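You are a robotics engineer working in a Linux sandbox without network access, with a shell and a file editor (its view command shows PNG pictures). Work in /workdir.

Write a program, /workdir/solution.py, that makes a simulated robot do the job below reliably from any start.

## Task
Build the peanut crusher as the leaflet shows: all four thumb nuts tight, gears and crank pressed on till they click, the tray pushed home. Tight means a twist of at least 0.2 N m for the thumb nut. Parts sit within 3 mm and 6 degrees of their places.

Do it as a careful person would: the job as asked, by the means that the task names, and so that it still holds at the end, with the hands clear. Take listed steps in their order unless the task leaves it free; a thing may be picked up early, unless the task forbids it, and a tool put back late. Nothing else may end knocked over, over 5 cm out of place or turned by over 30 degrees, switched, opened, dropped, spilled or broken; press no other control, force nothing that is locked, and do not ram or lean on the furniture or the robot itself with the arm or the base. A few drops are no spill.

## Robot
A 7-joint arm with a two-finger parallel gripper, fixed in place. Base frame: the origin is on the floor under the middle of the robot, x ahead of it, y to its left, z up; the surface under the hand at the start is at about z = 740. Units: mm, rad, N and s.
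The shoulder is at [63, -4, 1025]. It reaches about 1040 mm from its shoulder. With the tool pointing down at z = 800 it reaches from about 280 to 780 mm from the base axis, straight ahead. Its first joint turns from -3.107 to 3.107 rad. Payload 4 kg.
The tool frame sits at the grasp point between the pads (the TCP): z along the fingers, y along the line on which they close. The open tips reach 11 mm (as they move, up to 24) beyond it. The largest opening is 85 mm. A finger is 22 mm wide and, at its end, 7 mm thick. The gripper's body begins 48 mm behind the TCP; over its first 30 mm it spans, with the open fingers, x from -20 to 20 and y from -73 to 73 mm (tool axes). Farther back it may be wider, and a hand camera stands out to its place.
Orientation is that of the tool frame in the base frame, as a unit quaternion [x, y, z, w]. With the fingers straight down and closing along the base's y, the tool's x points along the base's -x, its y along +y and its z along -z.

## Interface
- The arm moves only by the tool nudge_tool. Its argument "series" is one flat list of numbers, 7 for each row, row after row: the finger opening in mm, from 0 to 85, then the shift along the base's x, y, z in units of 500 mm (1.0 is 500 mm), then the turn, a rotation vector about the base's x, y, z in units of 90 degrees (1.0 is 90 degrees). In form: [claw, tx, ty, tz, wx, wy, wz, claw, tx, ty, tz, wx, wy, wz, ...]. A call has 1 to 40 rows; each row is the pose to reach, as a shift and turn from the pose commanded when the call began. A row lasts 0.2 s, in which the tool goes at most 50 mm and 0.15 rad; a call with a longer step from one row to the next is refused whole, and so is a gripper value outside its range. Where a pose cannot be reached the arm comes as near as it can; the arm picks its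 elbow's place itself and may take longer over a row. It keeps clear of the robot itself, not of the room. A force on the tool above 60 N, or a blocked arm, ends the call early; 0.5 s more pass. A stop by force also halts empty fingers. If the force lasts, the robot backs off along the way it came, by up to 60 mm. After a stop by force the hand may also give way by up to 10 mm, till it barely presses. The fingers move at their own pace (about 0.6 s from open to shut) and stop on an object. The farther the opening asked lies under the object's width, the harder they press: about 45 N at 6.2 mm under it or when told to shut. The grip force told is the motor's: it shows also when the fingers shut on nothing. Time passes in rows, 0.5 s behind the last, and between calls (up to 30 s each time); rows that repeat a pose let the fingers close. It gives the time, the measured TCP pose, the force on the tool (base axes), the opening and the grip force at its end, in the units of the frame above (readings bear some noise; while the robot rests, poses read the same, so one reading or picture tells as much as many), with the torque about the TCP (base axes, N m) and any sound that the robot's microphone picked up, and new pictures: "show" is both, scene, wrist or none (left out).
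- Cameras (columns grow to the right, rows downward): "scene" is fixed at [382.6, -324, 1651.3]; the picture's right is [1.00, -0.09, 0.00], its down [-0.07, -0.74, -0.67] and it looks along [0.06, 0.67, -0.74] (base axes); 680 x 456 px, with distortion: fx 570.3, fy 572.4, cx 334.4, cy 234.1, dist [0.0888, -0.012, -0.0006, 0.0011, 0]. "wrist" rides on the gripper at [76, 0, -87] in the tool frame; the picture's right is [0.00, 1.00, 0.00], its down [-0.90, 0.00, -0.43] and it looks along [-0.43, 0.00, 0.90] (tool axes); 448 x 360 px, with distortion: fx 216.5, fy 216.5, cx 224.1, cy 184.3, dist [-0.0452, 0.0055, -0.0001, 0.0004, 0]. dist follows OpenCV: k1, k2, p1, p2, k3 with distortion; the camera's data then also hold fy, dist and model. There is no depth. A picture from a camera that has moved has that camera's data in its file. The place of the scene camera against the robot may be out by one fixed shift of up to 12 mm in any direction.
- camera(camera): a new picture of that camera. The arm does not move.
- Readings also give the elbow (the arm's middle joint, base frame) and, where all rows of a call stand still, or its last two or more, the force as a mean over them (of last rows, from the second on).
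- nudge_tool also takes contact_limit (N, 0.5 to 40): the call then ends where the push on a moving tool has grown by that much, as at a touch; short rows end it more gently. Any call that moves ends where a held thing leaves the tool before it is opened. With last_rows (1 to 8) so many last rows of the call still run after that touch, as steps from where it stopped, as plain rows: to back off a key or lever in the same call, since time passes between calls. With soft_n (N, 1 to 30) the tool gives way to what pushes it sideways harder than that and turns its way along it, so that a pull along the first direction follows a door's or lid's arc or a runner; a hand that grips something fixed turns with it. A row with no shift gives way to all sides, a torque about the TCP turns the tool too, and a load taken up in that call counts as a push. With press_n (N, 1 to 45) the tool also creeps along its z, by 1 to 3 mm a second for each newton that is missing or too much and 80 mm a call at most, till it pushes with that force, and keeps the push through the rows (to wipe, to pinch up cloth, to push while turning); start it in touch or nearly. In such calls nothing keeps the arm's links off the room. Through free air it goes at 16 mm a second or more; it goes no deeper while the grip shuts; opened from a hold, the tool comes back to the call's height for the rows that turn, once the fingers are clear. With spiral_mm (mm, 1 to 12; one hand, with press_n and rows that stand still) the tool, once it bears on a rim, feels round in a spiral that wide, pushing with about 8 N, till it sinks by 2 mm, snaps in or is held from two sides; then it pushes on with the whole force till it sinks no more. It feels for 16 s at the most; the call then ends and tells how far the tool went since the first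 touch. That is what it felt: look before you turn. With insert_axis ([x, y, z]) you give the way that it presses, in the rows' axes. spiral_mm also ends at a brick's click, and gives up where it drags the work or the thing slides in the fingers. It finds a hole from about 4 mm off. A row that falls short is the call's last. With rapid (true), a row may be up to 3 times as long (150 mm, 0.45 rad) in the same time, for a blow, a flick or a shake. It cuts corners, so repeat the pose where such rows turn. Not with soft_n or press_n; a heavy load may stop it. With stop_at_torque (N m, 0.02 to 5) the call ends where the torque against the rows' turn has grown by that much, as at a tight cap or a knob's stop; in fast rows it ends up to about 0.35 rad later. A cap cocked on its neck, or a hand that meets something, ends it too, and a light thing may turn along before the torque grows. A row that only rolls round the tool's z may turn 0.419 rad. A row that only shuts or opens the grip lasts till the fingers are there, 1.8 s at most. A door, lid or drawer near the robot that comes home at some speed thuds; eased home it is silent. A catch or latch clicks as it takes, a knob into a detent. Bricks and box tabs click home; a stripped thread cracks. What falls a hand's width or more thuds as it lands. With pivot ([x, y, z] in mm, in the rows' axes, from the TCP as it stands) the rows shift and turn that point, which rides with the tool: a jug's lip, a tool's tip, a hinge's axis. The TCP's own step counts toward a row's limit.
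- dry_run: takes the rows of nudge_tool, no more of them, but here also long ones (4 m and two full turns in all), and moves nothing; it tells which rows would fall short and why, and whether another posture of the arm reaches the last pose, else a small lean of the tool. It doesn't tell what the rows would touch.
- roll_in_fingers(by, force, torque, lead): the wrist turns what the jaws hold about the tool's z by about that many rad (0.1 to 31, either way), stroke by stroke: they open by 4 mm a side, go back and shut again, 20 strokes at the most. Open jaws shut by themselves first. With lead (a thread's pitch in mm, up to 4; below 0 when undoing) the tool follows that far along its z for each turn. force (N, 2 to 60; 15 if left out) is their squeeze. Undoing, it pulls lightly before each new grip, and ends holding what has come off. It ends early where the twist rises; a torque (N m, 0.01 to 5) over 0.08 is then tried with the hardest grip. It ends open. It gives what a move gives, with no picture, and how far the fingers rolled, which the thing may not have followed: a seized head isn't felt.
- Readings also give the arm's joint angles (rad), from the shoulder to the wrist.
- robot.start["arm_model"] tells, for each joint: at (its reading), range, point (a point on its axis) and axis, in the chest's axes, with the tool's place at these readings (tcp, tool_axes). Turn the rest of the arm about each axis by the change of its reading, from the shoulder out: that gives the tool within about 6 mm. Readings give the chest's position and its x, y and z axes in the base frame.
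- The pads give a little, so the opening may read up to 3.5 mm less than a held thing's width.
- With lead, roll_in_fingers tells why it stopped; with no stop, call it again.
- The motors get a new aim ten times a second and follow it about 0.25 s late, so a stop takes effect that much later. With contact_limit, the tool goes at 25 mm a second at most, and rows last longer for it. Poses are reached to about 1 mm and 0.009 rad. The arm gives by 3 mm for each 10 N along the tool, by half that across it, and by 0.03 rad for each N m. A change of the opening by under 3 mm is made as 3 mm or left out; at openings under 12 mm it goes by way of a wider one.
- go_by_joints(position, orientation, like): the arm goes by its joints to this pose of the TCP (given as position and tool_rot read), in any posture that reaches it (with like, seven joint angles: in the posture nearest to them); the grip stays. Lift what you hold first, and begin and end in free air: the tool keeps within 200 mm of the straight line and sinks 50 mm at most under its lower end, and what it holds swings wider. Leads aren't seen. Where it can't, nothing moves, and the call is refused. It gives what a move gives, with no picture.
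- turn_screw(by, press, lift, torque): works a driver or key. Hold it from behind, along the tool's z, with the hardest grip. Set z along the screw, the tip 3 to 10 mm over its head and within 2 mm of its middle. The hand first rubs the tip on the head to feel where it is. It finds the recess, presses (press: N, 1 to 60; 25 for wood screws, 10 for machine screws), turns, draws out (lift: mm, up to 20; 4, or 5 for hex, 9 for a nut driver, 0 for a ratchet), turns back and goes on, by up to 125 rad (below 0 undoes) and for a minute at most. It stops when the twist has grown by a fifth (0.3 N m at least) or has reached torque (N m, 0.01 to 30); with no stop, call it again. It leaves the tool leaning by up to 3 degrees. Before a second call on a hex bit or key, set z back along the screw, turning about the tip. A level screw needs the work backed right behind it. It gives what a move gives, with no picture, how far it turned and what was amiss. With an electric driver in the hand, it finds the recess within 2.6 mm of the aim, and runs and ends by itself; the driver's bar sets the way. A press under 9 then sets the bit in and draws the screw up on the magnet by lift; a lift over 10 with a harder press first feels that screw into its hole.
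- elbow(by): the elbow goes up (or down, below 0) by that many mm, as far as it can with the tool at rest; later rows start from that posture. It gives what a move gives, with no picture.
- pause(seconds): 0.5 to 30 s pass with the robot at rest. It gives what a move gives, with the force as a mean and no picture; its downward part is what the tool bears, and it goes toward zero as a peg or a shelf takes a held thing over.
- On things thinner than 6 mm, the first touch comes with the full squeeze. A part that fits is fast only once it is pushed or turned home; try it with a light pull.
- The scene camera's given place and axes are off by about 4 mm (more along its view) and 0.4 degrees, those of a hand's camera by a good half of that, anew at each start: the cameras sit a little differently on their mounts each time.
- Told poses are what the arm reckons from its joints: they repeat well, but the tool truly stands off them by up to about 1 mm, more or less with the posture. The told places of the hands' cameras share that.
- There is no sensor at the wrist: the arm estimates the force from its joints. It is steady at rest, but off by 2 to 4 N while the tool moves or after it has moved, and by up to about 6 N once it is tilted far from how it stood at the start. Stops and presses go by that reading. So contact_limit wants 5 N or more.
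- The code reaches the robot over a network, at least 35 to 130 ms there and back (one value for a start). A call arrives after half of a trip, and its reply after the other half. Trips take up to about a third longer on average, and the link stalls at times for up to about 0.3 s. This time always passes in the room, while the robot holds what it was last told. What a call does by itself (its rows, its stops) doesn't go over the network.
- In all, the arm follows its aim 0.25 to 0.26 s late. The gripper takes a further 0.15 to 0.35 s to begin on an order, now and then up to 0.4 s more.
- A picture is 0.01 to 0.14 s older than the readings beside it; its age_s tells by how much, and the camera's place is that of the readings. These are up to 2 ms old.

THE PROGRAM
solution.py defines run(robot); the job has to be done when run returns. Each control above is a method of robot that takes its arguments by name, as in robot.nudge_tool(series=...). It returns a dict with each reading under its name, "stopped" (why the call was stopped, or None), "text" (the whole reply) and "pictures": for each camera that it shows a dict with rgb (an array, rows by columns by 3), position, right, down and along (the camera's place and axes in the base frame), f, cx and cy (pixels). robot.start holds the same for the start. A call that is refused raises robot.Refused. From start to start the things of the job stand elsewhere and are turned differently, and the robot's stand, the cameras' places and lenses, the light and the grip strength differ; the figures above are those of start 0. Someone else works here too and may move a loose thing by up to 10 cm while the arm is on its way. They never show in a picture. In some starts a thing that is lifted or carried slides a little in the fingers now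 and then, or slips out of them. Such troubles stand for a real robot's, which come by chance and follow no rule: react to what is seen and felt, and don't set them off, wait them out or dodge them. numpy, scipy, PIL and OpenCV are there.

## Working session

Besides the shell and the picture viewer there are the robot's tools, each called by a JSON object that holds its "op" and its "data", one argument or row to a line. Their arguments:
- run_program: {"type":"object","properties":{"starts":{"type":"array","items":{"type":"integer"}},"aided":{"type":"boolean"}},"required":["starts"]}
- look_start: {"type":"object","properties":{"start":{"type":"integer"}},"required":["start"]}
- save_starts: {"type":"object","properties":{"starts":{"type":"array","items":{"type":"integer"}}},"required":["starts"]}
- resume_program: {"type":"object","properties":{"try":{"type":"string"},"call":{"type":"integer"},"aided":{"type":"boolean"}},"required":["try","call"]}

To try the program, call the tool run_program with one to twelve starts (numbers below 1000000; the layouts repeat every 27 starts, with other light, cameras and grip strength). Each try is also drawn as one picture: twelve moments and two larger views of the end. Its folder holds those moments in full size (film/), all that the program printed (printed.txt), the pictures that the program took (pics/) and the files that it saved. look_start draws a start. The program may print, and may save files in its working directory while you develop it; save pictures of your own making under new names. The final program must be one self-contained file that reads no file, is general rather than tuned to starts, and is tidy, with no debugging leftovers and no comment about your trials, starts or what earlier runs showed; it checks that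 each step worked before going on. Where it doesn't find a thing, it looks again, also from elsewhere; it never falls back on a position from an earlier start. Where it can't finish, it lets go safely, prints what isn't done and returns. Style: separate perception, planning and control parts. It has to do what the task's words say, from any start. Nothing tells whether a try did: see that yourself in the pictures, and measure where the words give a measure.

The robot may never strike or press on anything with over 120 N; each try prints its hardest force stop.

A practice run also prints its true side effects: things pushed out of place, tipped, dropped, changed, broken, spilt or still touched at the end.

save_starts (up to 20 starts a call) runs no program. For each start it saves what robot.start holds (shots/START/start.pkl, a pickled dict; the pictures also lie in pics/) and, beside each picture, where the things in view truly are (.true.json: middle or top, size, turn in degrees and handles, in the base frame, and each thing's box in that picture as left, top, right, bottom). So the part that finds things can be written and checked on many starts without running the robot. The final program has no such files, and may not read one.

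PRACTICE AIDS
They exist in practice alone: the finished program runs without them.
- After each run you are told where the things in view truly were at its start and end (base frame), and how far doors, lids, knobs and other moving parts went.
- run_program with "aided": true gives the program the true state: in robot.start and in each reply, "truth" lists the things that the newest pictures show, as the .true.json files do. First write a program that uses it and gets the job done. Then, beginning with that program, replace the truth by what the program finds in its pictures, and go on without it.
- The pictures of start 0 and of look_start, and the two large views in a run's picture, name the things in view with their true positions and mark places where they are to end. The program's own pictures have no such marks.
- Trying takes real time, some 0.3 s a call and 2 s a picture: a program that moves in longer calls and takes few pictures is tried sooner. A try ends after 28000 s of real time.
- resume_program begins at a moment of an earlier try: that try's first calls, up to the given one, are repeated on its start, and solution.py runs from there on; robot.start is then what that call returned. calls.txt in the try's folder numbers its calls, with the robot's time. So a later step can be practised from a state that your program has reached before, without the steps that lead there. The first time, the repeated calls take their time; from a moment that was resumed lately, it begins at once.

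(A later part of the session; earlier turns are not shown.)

View /tmp/v.png

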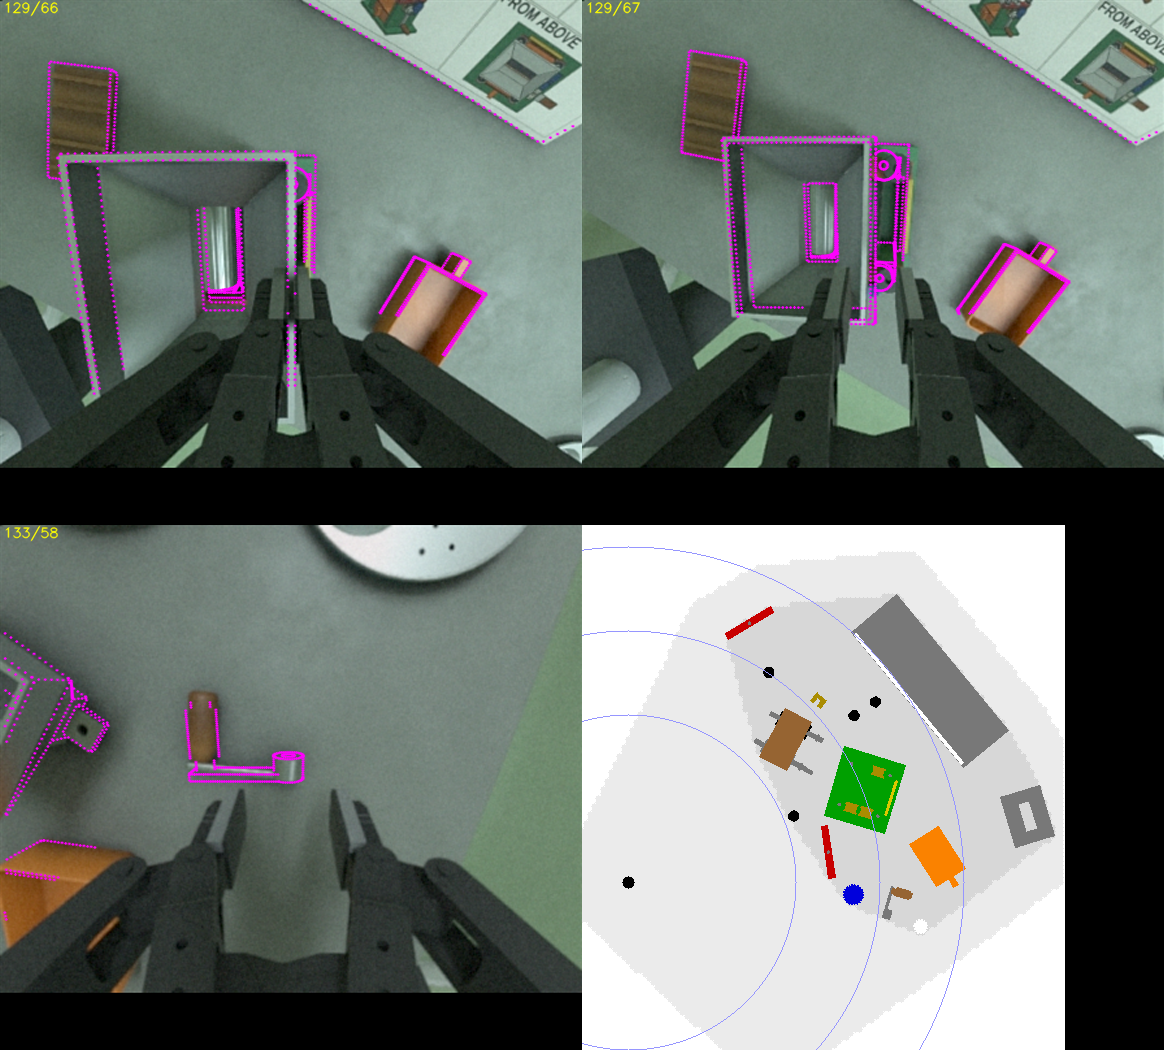

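```bash
cd /workdir && wc -l src/* && cat src/a_geometry* src/b_kit*
```

```text
  233 src/a_geometry.py
  299 src/b_kit.py
  220 src/c_view.py
  274 src/d_find.py
  424 src/e_plan.py
   93 src/f_arm.py
  446 src/g_build.py
 1989 total
"""Builds the peanut crusher: blocks, rollers, bars, nuts, gears, crank, hopper and tray.

Lengths are in mm, angles in rad; a pose is a 4 x 4 matrix. The file has five parts: geometry,
the kit's models, perception, planning and control.
"""
from dataclasses import dataclass, replace
from functools import cached_property, lru_cache
from itertools import chain, product

import cv2
import numpy as np
from numpy.linalg import inv, norm
from scipy.ndimage import distance_transform_edt, maximum_filter
from scipy.spatial import ConvexHull
from scipy.spatial.transform import Rotation

# ======================================================================================
# Geometry
# ======================================================================================

TABLE = 740.0
X, Y, Z = np.eye(3)
SAME = np.eye(4)
DEG = np.pi / 180


def unit(v):
    return np.asarray(v, float) / np.maximum(norm(v, axis=-1, keepdims=True), 1e-9)


def wrap(angle):
    return (angle + np.pi) % (2 * np.pi) - np.pi


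def heading(v):
    return np.arctan2(v[1], v[0])


def rigid(rotation=np.eye(3), position=(0, 0, 0)):
    pose = np.eye(4)
    pose[:3, :3], pose[:3, 3] = rotation, position
    return pose


def shift(v):
    return rigid(position=v)


def turn(vector, centre=np.zeros(3)):
    """The turn by a rotation vector about a point."""
    rotation = cv2.Rodrigues(np.asarray(vector, float))[0]
    return rigid(rotation, centre - rotation @ centre)


def turn_between(a, b):
    """The rotation vector that takes the axes of pose a to those of pose b."""
    return Rotation.from_matrix(b[:3, :3] @ a[:3, :3].T).as_rotvec()


def align(a, b, centre=np.zeros(3)):
    """The least turn that takes direction a to direction b."""
    axis = np.cross(a, b)
    square = axis if norm(axis) > 1e-6 else np.cross(a, Y if abs(a[0]) > 0.9 else X)
    return turn(unit(square) * np.arctan2(norm(axis), np.dot(a, b)), centre)


def facing(z, y, position):
    """The pose with these z and y axes."""
    z = unit(z)
    x = unit(np.cross(y, z))
    return rigid(np.column_stack([x, np.cross(z, x), z]), position)


def blend(a, b, share):
    pose = turn(turn_between(a, b) * share) @ a
    pose[:3, 3] = a[:3, 3] + (b[:3, 3] - a[:3, 3]) * share
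    return pose


def apply(pose, points):
    return np.asarray(points) @ pose[:3, :3].T + pose[:3, 3]


def near(a, b, distance, angle):
    return norm(a[:3, 3] - b[:3, 3]) < distance and norm(turn_between(a, b)) < angle


def level(pose):
    """The pose as it would be if it stood flat on the table."""
    return shift((*pose[:2, 3], TABLE)) @ turn(Z * heading(pose[:, 0]))


def spins(axis, count):
    return [turn(axis * 2 * np.pi * k / count) for k in range(count)]


def grid(radius, step):
    """Level offsets that fill a disc."""
    line = np.arange(-int(radius / step), int(radius / step) + 1) * step
    offsets = np.array([(x, y, 0.0) for x in line for y in line])
    return offsets[norm(offsets, axis=1) <= radius + 1e-6]


@dataclass
class Solid:
    """A convex piece: its corners, its straight or round edges, and a cylinder's barrel."""
    corners: np.ndarray
    colour: str = ''
    lines: tuple = ()
    rings: tuple = ()
    barrel: tuple = None

    def placed(self, pose):
        """The solid in another pose, which has to take the axis of a round one to X, Y or Z."""
        rings = [(apply(pose, centre), abs(pose[:3, :3] @ axis).round(), radius) for centre, axis, radius in self.rings]
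        barrel = self.barrel and (*apply(pose, self.barrel[:2]), self.barrel[2])
        return Solid(apply(pose, self.corners), self.colour, [apply(pose, line) for line in self.lines], rings, barrel)


def taper(low, high, z, colour=''):
    """The solid between two level rectangles (x0, x1, y0, y1) at the heights z."""
    corners = np.array([(r[i], r[j], h) for r, h in zip((low, high), z)
                        for j in (2, 3) for i in (0, 1)], float)
    lines = [(corners[k], corners[k + bit]) for k in range(8) for bit in (1, 2, 4) if not k & bit]
    return Solid(corners, colour, lines)


def box(x, y, z, colour=''):
    return taper((*x, *y), (*x, *y), z, colour)


def ring(centre, axis, radius, count):
    """Points on a circle about one of the axes X, Y, Z, and the circle's direction at each."""
    u, v = np.roll(axis, 1), np.roll(axis, 2)
    angles = np.arange(count)[:, None] * 2 * np.pi / count
    outward = np.cos(angles) * u + np.sin(angles) * v
    return np.asarray(centre) + radius * outward, np.cross(axis, outward)


def cylinder(axis, radius, span, colour='', through=(0, 0, 0), sharp=True):
    ends = [np.asarray(through) + axis * s for s in span]
    corners = np.vstack([ring(end, axis, radius, 16)[0] for end in ends])
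    rings = [(end, axis, radius) for end in ends] if sharp else ()
    return Solid(corners, colour, (), rings, (*ends, radius))


class Shape:
    """A union of convex solids; holes are rings (centre, axis, radius), afar is its look from a distance."""

    def __init__(self, solids, holes=(), step=2.0, afar=None):
        self.solids, self.holes, self.step, self.afar = solids, holes, step, afar or self
        self.hulls = [ConvexHull(solid.corners) for solid in solids]
        planes = [np.unique(hull.equations.round(5), axis=0) for hull in self.hulls]
        self.planes = np.vstack(planes)
        self.firsts = np.cumsum([0] + [len(p) for p in planes[:-1]])
        self.corners = np.vstack([solid.corners for solid in solids])
        self.centre, self.half = (self.corners.min(0) + self.corners.max(0)) / 2, np.ptp(self.corners, axis=0) / 2
        self.radius = norm(self.corners - self.centre, axis=1).max()

    def distance(self, points):
        """How far points lie outside; somewhat too little near corners."""
        heights = points @ self.planes[:, :3].T + self.planes[:, 3]
        return np.maximum.reduceat(heights, self.firsts, axis=1).min(axis=1)

    def boxes(self, points, margin):
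        """Which points lie in the shape's bounding box, widened by the margin."""
        return (abs(points - self.centre) < self.half + margin).all(axis=-1)

    def hides(self, points, eye):
        """Which points the shape hides from the eye."""
        sight = eye - points
        nearest = np.clip(((self.centre - points) * sight).sum(1) / (sight ** 2).sum(1), 0, 1)
        hidden = norm(points + nearest[:, None] * sight - self.centre, axis=1) < self.radius
        if hidden.any():
            slopes = sight[hidden] @ self.planes[:, :3].T + 1e-9
            crossings = -(points[hidden] @ self.planes[:, :3].T + self.planes[:, 3] + 0.1) / slopes
            enter = np.maximum.reduceat(np.where(slopes < 0, crossings, 0), self.firsts, axis=1)
            leave = np.minimum.reduceat(np.where(slopes > 0, crossings, 1), self.firsts, axis=1)
            hidden[hidden] = (enter < leave).any(axis=1)
        return hidden

    @cached_property
    def skin(self):
        """Points all over the surface, and the colour at each."""
        spacing, points, colours = 2 * self.step, [], []
        for solid, hull in zip(self.solids, self.hulls):
            patches = [solid.corners]
            for triangle in solid.corners[hull.simplices]:
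                n = int(np.ptp(triangle, axis=0).max() / spacing * 1.5) + 1
                i, j = np.tril_indices(n + 1)
                patches.append(np.column_stack([n - i, i - j, j]) @ triangle / n)
            patch = np.vstack(patches)
            kept = np.unique(np.round(patch / spacing), axis=0, return_index=True)[1]
            points.append(patch[np.union1d(kept, range(len(solid.corners)))])
            colours += [solid.colour] * len(points[-1])
        return np.vstack(points), np.array(colours)

    @cached_property
    def creases(self):
        """Points on the sharp edges, and the edges' directions there."""
        def circle(centre, axis, radius):
            return ring(centre, axis, radius, max(8, int(2 * np.pi * radius / self.step)))

        pieces = [circle(*r) for solid in self.solids for r in solid.rings]
        for a, b in (line for solid in self.solids for line in solid.lines):
            n = max(1, int(norm(b - a) / self.step))
            shares = (np.arange(n)[:, None] + 0.5) / n
            pieces.append((a + shares * (b - a), np.tile(unit(b - a), (n, 1))))
        points, along = (np.vstack(part) for part in zip(*pieces))
        u = unit(np.cross(along, (0.3, 0.5, 0.8)))
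        v = np.cross(along, u)
        buried = np.mean([self.distance(points + 0.4 * (np.cos(a) * u + np.sin(a) * v)) < 0
                          for a in np.arange(36) * 10 * DEG], axis=0)
        sharp = (abs(buried - 0.5) > 0.06) & (buried < 0.9)
        once = np.unique(points[sharp].round(1), axis=0, return_index=True)[1]
        pieces = [(points[sharp][once], along[sharp][once])] + [circle(*h) for h in self.holes]
        return tuple(np.vstack(part) for part in zip(*pieces))

    def outline(self, eye):
        """The sharp edges and the flanks of the round pieces that show from the eye."""
        pieces = [self.creases]
        for a, b, radius in (solid.barrel for solid in self.solids if solid.barrel):
            axis, n = unit(b - a), max(1, int(norm(b - a) / self.step))
            toward = eye - a - axis * np.dot(eye - a, axis)
            lean = min(radius / max(norm(toward), 1e-6), 1.0)
            middle = a + (np.arange(n)[:, None] + 0.5) / n * (b - a) + radius * lean * unit(toward)
            aside = radius * np.sqrt(1 - lean ** 2) * np.cross(axis, unit(toward))
            pieces += [(middle + side * aside, np.tile(axis, (n, 1))) for side in (1, -1)]
        points, along = (np.vstack(part) for part in zip(*pieces))
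        shown = ~self.hides(points, eye)
        return points[shown], along[shown]


# ======================================================================================
# The hand and the kit
# ======================================================================================
# The frame's axes: x toward the gears, y toward the yellow stop, z up from the table.

SIDES = (1, -1)
QUARTERS = list(product(SIDES, SIDES))
WALL_X, STUD_Y, SHAFT_Y, SHAFT_Z = 50.5, 48.0, 18.7, 101.0


def span(side, near, far):
    return side * near, side * far


def tip_reach(opening):
    """How far the fingertips stand beyond the TCP."""
    return np.sqrt(57.5 ** 2 - (opening / 2 - 5.5) ** 2) - 33


WRIST = Shape([cylinder(Z, 39, (-250, -85)), cylinder(Z, 47, (-350, -250)),
               box((-55, -32), (-20, 20), (-120, -83)), box((62, 98), (-15, 15), (-145, -84)),
               box((38, 78), (-48, 48), (-168, -145))], step=6)


@lru_cache(None)
def hand_shape(opening):
    """The gripper in the tool's axes; the camera and the arm's end behind it are WRIST."""
    tip, gap = tip_reach(opening), opening / 2
    solids = [box((-20, 20), (-38, 38), (-100, -48))]
    for s in SIDES:
        solids += [box((-11, 11), span(s, gap, gap + 6.7), (tip - 37.5, tip)),
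                   taper((-8, 8, *span(s, gap, gap + 14)), (-8, 8, *span(s, gap, gap + 10)),
                         (tip - 20, tip - 5)),
                   box((-9, 9), span(s, gap, gap + 15), (tip - 42, tip - 20)),
                   box((-14, 14), span(s, gap, gap + 28), (tip - 55, tip - 40)),
                   taper((-20, 20, *span(s, 6, 62 + gap / 4)), (-20, 20, *span(s, gap, gap + 30)),
                         (-90, tip - 48))]
    return Shape(solids, step=3)


def frame_shape():
    solids = [box((-85, 85), (-75, 75), (0, 12), 'green'),
              box((-43, 43), (62.7, 68.5), (12, 60), 'yellow')]
    for s in SIDES:
        wall = span(s, 43.5, 57.5)
        solids += [box(wall, (-62.5, 62.5), (12, 88), 'green')]
        solids += [box(wall, y, (88, 111.3), 'green') for y in ((-62.5, -31.4), (-6, 6), (31.4, 62.5))]
    solids += [cylinder(Z, 3, (111.3, 131), through=(s * WALL_X, t * STUD_Y, 0)) for s, t in QUARTERS]
    return Shape(solids, step=4)


def block_shape():
    solids = [box((-10.5, 10.5), (-12.15, 12.15), (0, 8), 'brass')]
    for s in SIDES:
        cheek = (-10.5, 10.5, *span(s, 5.55, 12.15))
        solids += [taper(cheek, cheek, (8, 20.4), 'brass'),
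                   taper(cheek, (-10.5, 10.5, *span(s, 7.5, 12.15)), (20.4, 24), 'brass')]
    solids += [box(span(s, 7.7, 10.5), span(t, 12.15, 15), (0, 24), 'brass') for s, t in QUARTERS]
    return Shape(solids, step=1.5)


def roller_shape(colour, crank_end):
    solids = [cylinder(X, 17.5, (-38, 38), colour), cylinder(X, 5, (-61, -38)),
              cylinder(X, 5, (38, 62.5)), cylinder(X, 8, (62.5, 65)), cylinder(X, 5, (65, 77))]
    return Shape(solids + [cylinder(X, 3.9, (77, 94))] * crank_end)


def bar_shape():
    holes = [((0, s * STUD_Y, z), Z, 3.75) for s in SIDES for z in (0, 12)]
    return Shape([box((-8, 8), (-62, 62), (0, 12), 'red'), cylinder(Z, 3, (12, 21.5))], holes)


def nut_shape():
    solids = [cylinder(Z, 12.3, (5, 15), 'black'), cylinder(Z, 7, (0, 5), 'black')]
    return Shape(solids, [((0, 0, z), Z, 3.35) for z in (0, 15)], step=1.2)


def gear_shape(teeth, root, colour):
    tooth = taper((-6, 6, -1.9, 1.9), (-6, 6, -0.8, 0.8), (root - 0.4, root + 2.9), colour)
    solids = [tooth.placed(spin @ turn(Y * np.pi / 2)) for spin in spins(Z, teeth)]
    bore = [((0, 0, z), Z, 5.3) for z in (-6, 6)]
    blurred = Shape([cylinder(Z, root + 0.7, (-6, 6), colour)], bore)
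    return Shape([cylinder(Z, root, (-6, 6), colour)] + solids, bore, step=1.4, afar=blurred)


def crank_shape():
    solids = [cylinder(X, 10, (0, 16)), box((0, 5), (6, 66), (-8, 8)),
              cylinder(X, 9.5, (14, 47), 'wood', (0, 57, 0), sharp=False),
              cylinder(X, 6, (5, 52), 'wood', (0, 57, 0), sharp=False)]
    return Shape(solids, [((x, 0, 0), X, 4.2) for x in (0, 16)], step=1.5)


def walls(low, high, z, thickness, colour=''):
    """Four walls between two rectangles, each given by its outer half sizes."""
    def long_wall(s, a, b):
        return (-a, a, *span(s, b - thickness, b))

    def short_wall(s, a, b):
        return (*span(s, a - thickness, a), -b, b)

    return [taper(wall(s, *low), wall(s, *high), z, colour)
            for s in SIDES for wall in (long_wall, short_wall)]


def hopper_shape():
    throat, rim = (38.7, 17.2), (62.7, 48.7)
    solids = walls(throat, throat, (0, 14), 3.2) + walls(throat, rim, (14, 61.4), 3.2)
    solids += walls(rim, rim, (61.4, 81), 3.2) + [box(span(s, 38.7, 61), (-12, 12), (3, 7)) for s in SIDES]
    return Shape(solids, step=3)


def tray_shape():
    solids = [box((-39.5, 39.5), (-57, 57), (0, 2.5), 'orange'), box((-5.75, 5.75), (-83, -57), (11, 35), 'orange')]
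    return Shape(solids + walls((39.5, 57), (41, 59), (0, 40), 2.6, 'orange'), step=3)


LEAFLET = Shape([taper((-208, 208, 0, 140), (-208, 208, 124, 140), (0, 279)),
                 Solid(taper((-200, 200, 1, 3), (-200, 200, 6, 8), (4, 15)).corners, 'white')], step=8)
ROLLER_REST = Shape([box((-36, 36), (-65, 65), (0, 12), 'wood')], step=4)
ON_REST = TABLE + 7.5


@dataclass(eq=False)
class Pinch:
    """A place to grip, in the part's axes: its middle, the line of closing and the width."""
    centre: tuple
    axis: np.ndarray
    width: float
    depth: float = 10    # how far the fingertips may go past the middle

    def holds(self, approach, depth, leans=(0,)):
        """Holds whose fingers point along approach, leaning about the line of closing."""
        for lean, side in product(np.multiply(leans, DEG), SIDES):
            z = turn(self.axis * lean)[:3, :3] @ approach
            aside = np.clip(8 * lean, -6, 6)
            beyond = (depth - (11 - abs(aside)) * abs(np.sin(lean))) / np.cos(lean) - tip_reach(self.width)
            position = self.centre + z * beyond + np.cross(self.axis, z) * aside
            yield Hold(facing(z, side * self.axis, position), self.width)


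@dataclass(eq=False)
class Hold:
    """The tool's pose in the part's axes, and the width between the pads."""
    tool: np.ndarray
    width: float


@dataclass(eq=False)
class Kind:
    name: str
    shape: Shape
    colour: str         # by which it is noticed, if it has one
    ups: list           # its own directions that can point up at rest; first, as it is laid out
    twins: list         # turns about its origin that leave it the same
    pinches: list       # where it can be gripped to move it about
    holds: list = ()    # the holds in which it can be fitted, the best first
    seats: list = ()    # its places, in the frame's axes
    rolls: list = ()    # further turns that it may have at its place
    way_in: np.ndarray = None    # the last stretch to its place, in the frame's axes
    depth: float = 0    # the part of that stretch in which it is guided
    axle: np.ndarray = None    # the axis about which it may spin at its place
    good_ups: int = 1   # how many of the ups it can be fitted from


def round_pinches(axis, centre, width, depth=10):
    across = np.roll(axis, 1)
    return [Pinch(centre, spin[:3, :3] @ across, width, depth) for spin in spins(axis, 24)[:12]]


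def roller_kind(name, colour, y):
    pinches = round_pinches(X, (2, 0, 0), 35)
    holds = [*pinches[0].holds(-Z, 7), *pinches[0].holds(-Z, 4.5)]
    return Kind(name, roller_shape(colour, y < 0), colour, [Z], spins(X, 36), pinches, holds,
                [shift((0, y, SHAFT_Z))], way_in=-30 * Z, depth=16)


def gear_kind(name, teeth, root, colour, y, depth):
    pinches = round_pinches(Z, (0, 0, 0), 2 * root + 0.5)
    twins = [spin @ flip for spin in spins(Z, teeth) for flip in spins(X, 2)]
    return Kind(name, gear_shape(teeth, root, colour), colour, [Z, X], twins, pinches,
                list(pinches[0].holds(-Z, 4))[:1], [shift((72.5, y, SHAFT_Z)) @ turn(Y * np.pi / 2)],
                way_in=-(depth + 14) * X, depth=depth, axle=Z)


HALF_TURNS = spins(Z, 2)
FRAME = Kind('frame', frame_shape(), 'green', [Z], [SAME],
             [Pinch((s * WALL_X, 0, 92), X, 14) for s in SIDES])
BLOCK = Kind('bearing block', block_shape(), 'brass', [Z, Y, X, -Z], HALF_TURNS,
             [Pinch((0, 0, 12), X, 21), Pinch((0, 0, 12), Y, 30), Pinch((0, 0, 12), Z, 24)],
             list(Pinch((0, 0, 12), X, 21).holds(-Z, 8, (0, 15, -15))),
             [shift((s * WALL_X, t * SHAFT_Y, 88)) for s, t in QUARTERS], way_in=-35 * Z, depth=23.3)
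SILVER = roller_kind('long silver roller', '', -SHAFT_Y)
BLACK = roller_kind('short black roller', 'black', SHAFT_Y)
BAR = Kind('clamp bar', bar_shape(), 'red', [Z, X], HALF_TURNS,
           [Pinch((0, y, 6), X, 16) for y in (0, 25, -25)] + [Pinch((0, y, 6), Z, 12) for y in (16, -16)]
           + round_pinches(Z, (0, 0, 17), 6, depth=4),
           list(Pinch((0, 0, 8), X, 16).holds(-Z, 2.2)),
           [shift((s * WALL_X, 0, 112)) for s in SIDES], way_in=-31 * Z, depth=19)
NUT = Kind('thumb nut', nut_shape(), 'black', [Z, -Z, X], spins(Z, 24), round_pinches(Z, (0, 0, 10), 24.4),
           list(Pinch((0, 0, 10), X, 24.4).holds(-Z, 6))[:1],
           [shift((s * WALL_X, t * STUD_Y, 124)) for s, t in QUARTERS], way_in=-19 * Z, depth=7)
WHITE = gear_kind('small white gear', 15, 13.9, 'white', -SHAFT_Y, 27.5)
BLUE = gear_kind('large blue gear', 22, 21.0, 'blue', SHAFT_Y, 10.5)
CRANK = Kind('crank', crank_shape(), 'wood', [Z, -Z, X], [SAME],
             [Pinch((19, 0, 0), Y, 20), Pinch((2.5, 30, 0), X, 5), Pinch((28, 57, 0), Y, 19)],
             [hold for z in (Z, -Z) for hold in Pinch((19, 0, 0), Y, 20).holds(z, 6)],
             [shift((80, -SHAFT_Y, SHAFT_Z))], spins(X, 24), way_in=-28 * X, depth=14, axle=X, good_ups=2)
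HOPPER = Kind('hopper', hopper_shape(), '', [Z, unit((0, 61.4, -36)), Y, X, -Z], HALF_TURNS,
              [Pinch((x, s * 47.1, 73), Y, 3.2) for s in SIDES for x in (0, 30, -30)]
              + [Pinch((s * 61.1, y, 73), X, 3.2) for s in SIDES for y in (0, 22, -22)],
              list(Pinch((0, 47.1, 73), Y, 3.2).holds(-Z, 8, (0, 15, -15))),
              [shift((0, 0, 121))], way_in=-28 * Z, depth=9.5)
TRAY = Kind('catch tray', tray_shape(), 'orange', [Z, X, -Z], [SAME],
            [Pinch((0, -73, 28), X, 11.5), Pinch((0, 57.2, 28), Y, 2.6)]
            + [Pinch((s * 39.4, y, 28), X, 2.6) for s in SIDES for y in (0, 30, -30)],
            list(Pinch((0, -76, 28), X, 11.5).holds(-Z, 10, (25, 35, 45))),
            [shift((0, 3.2, 12.5))], way_in=145 * Y - 7 * Z, depth=125)
STEPS = [BLOCK, BLACK, SILVER, BAR, NUT, WHITE, BLUE, CRANK, HOPPER, TRAY]
ROLLERS, PRESSED = (BLACK, SILVER), (WHITE, BLUE, CRANK)


@dataclass(eq=False)
class Thing:
    """Something on the table; once it has a seat, it is part of the crusher."""
    shape: Shape
    pose: np.ndarray
    kind: Kind = None
    seat: np.ndarray = None
    clicked: bool = False

    @property
    def centre(self):
        return apply(self.pose, self.shape.centre)

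    @property
    def skin(self):
        return apply(self.pose, self.shape.skin[0])

    @property
    def loose(self):
        return self.kind in STEPS and self.seat is None


class Bench:
    """What stands where on the table."""

    def __init__(self, centre):
        self.centre, self.things, self.frame = centre, [], None
        self.top = self.fence = None

    def others(self, *things):
        return [thing for thing in self.things if thing not in things]

    def of_kind(self, kind):
        return [thing for thing in self.things if thing.kind is kind]

    def at_seat(self, kind, seat):
        return next((part for part in self.of_kind(kind) if not part.loose and near(part.seat, seat, 1, 4)), None)

    @property
    def crusher(self):
        """The shape of the frame with what is fitted to it."""
        fitted = [solid.placed(thing.seat) for thing in self.things if thing.seat is not None
                  for solid in thing.shape.solids]
        return Shape(FRAME.shape.solids + fitted, step=3)

    def place_frame(self, pose):
        self.frame.pose = pose
        for thing in self.things:
            if thing.seat is not None:
                thing.pose = pose @ thing.seat

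    def mark_out(self):
        """Takes the area round all things as table top; it, and the floor before it, are free of walls."""
        corners = np.vstack([apply(thing.pose, thing.shape.corners)[:, :2] for thing in self.things])
        self.top = ConvexHull(corners).equations
        beside = apply(turn(-75 * DEG * Z), 550 * unit(self.centre * (1, 1, 0)))[:2]
        self.fence = ConvexHull(np.vstack([corners, (0, 0), beside])).equations - (0, 0, 100)

    def floor(self, kind, spot):
        """How high a part's lowest point lies at a spot: on the table, the frame's base or the rollers' rest."""
        for thing in self.things:
            if thing.shape in (FRAME.shape, ROLLER_REST):
                if thing.shape.distance(apply(inv(thing.pose), [(*spot[:2], TABLE + 6)]))[0] < 0:
                    return ON_REST if thing.shape is ROLLER_REST and kind in ROLLERS else TABLE + 12
        return TABLE


def within(outline, points):
    return (points[..., :2] @ outline[:, :2].T + outline[:, 2]).max(axis=-1) < 0


def resting(shape, turned, spot, floor=TABLE):
    """The pose in which the shape, turned so, lies on the floor with its middle over the spot."""
    rotation = turned[:3, :3]
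    middle, lowest = rotation @ shape.centre, (shape.corners @ rotation[2]).min()
    return rigid(rotation, (spot[0] - middle[0], spot[1] - middle[1], floor - lowest))
```

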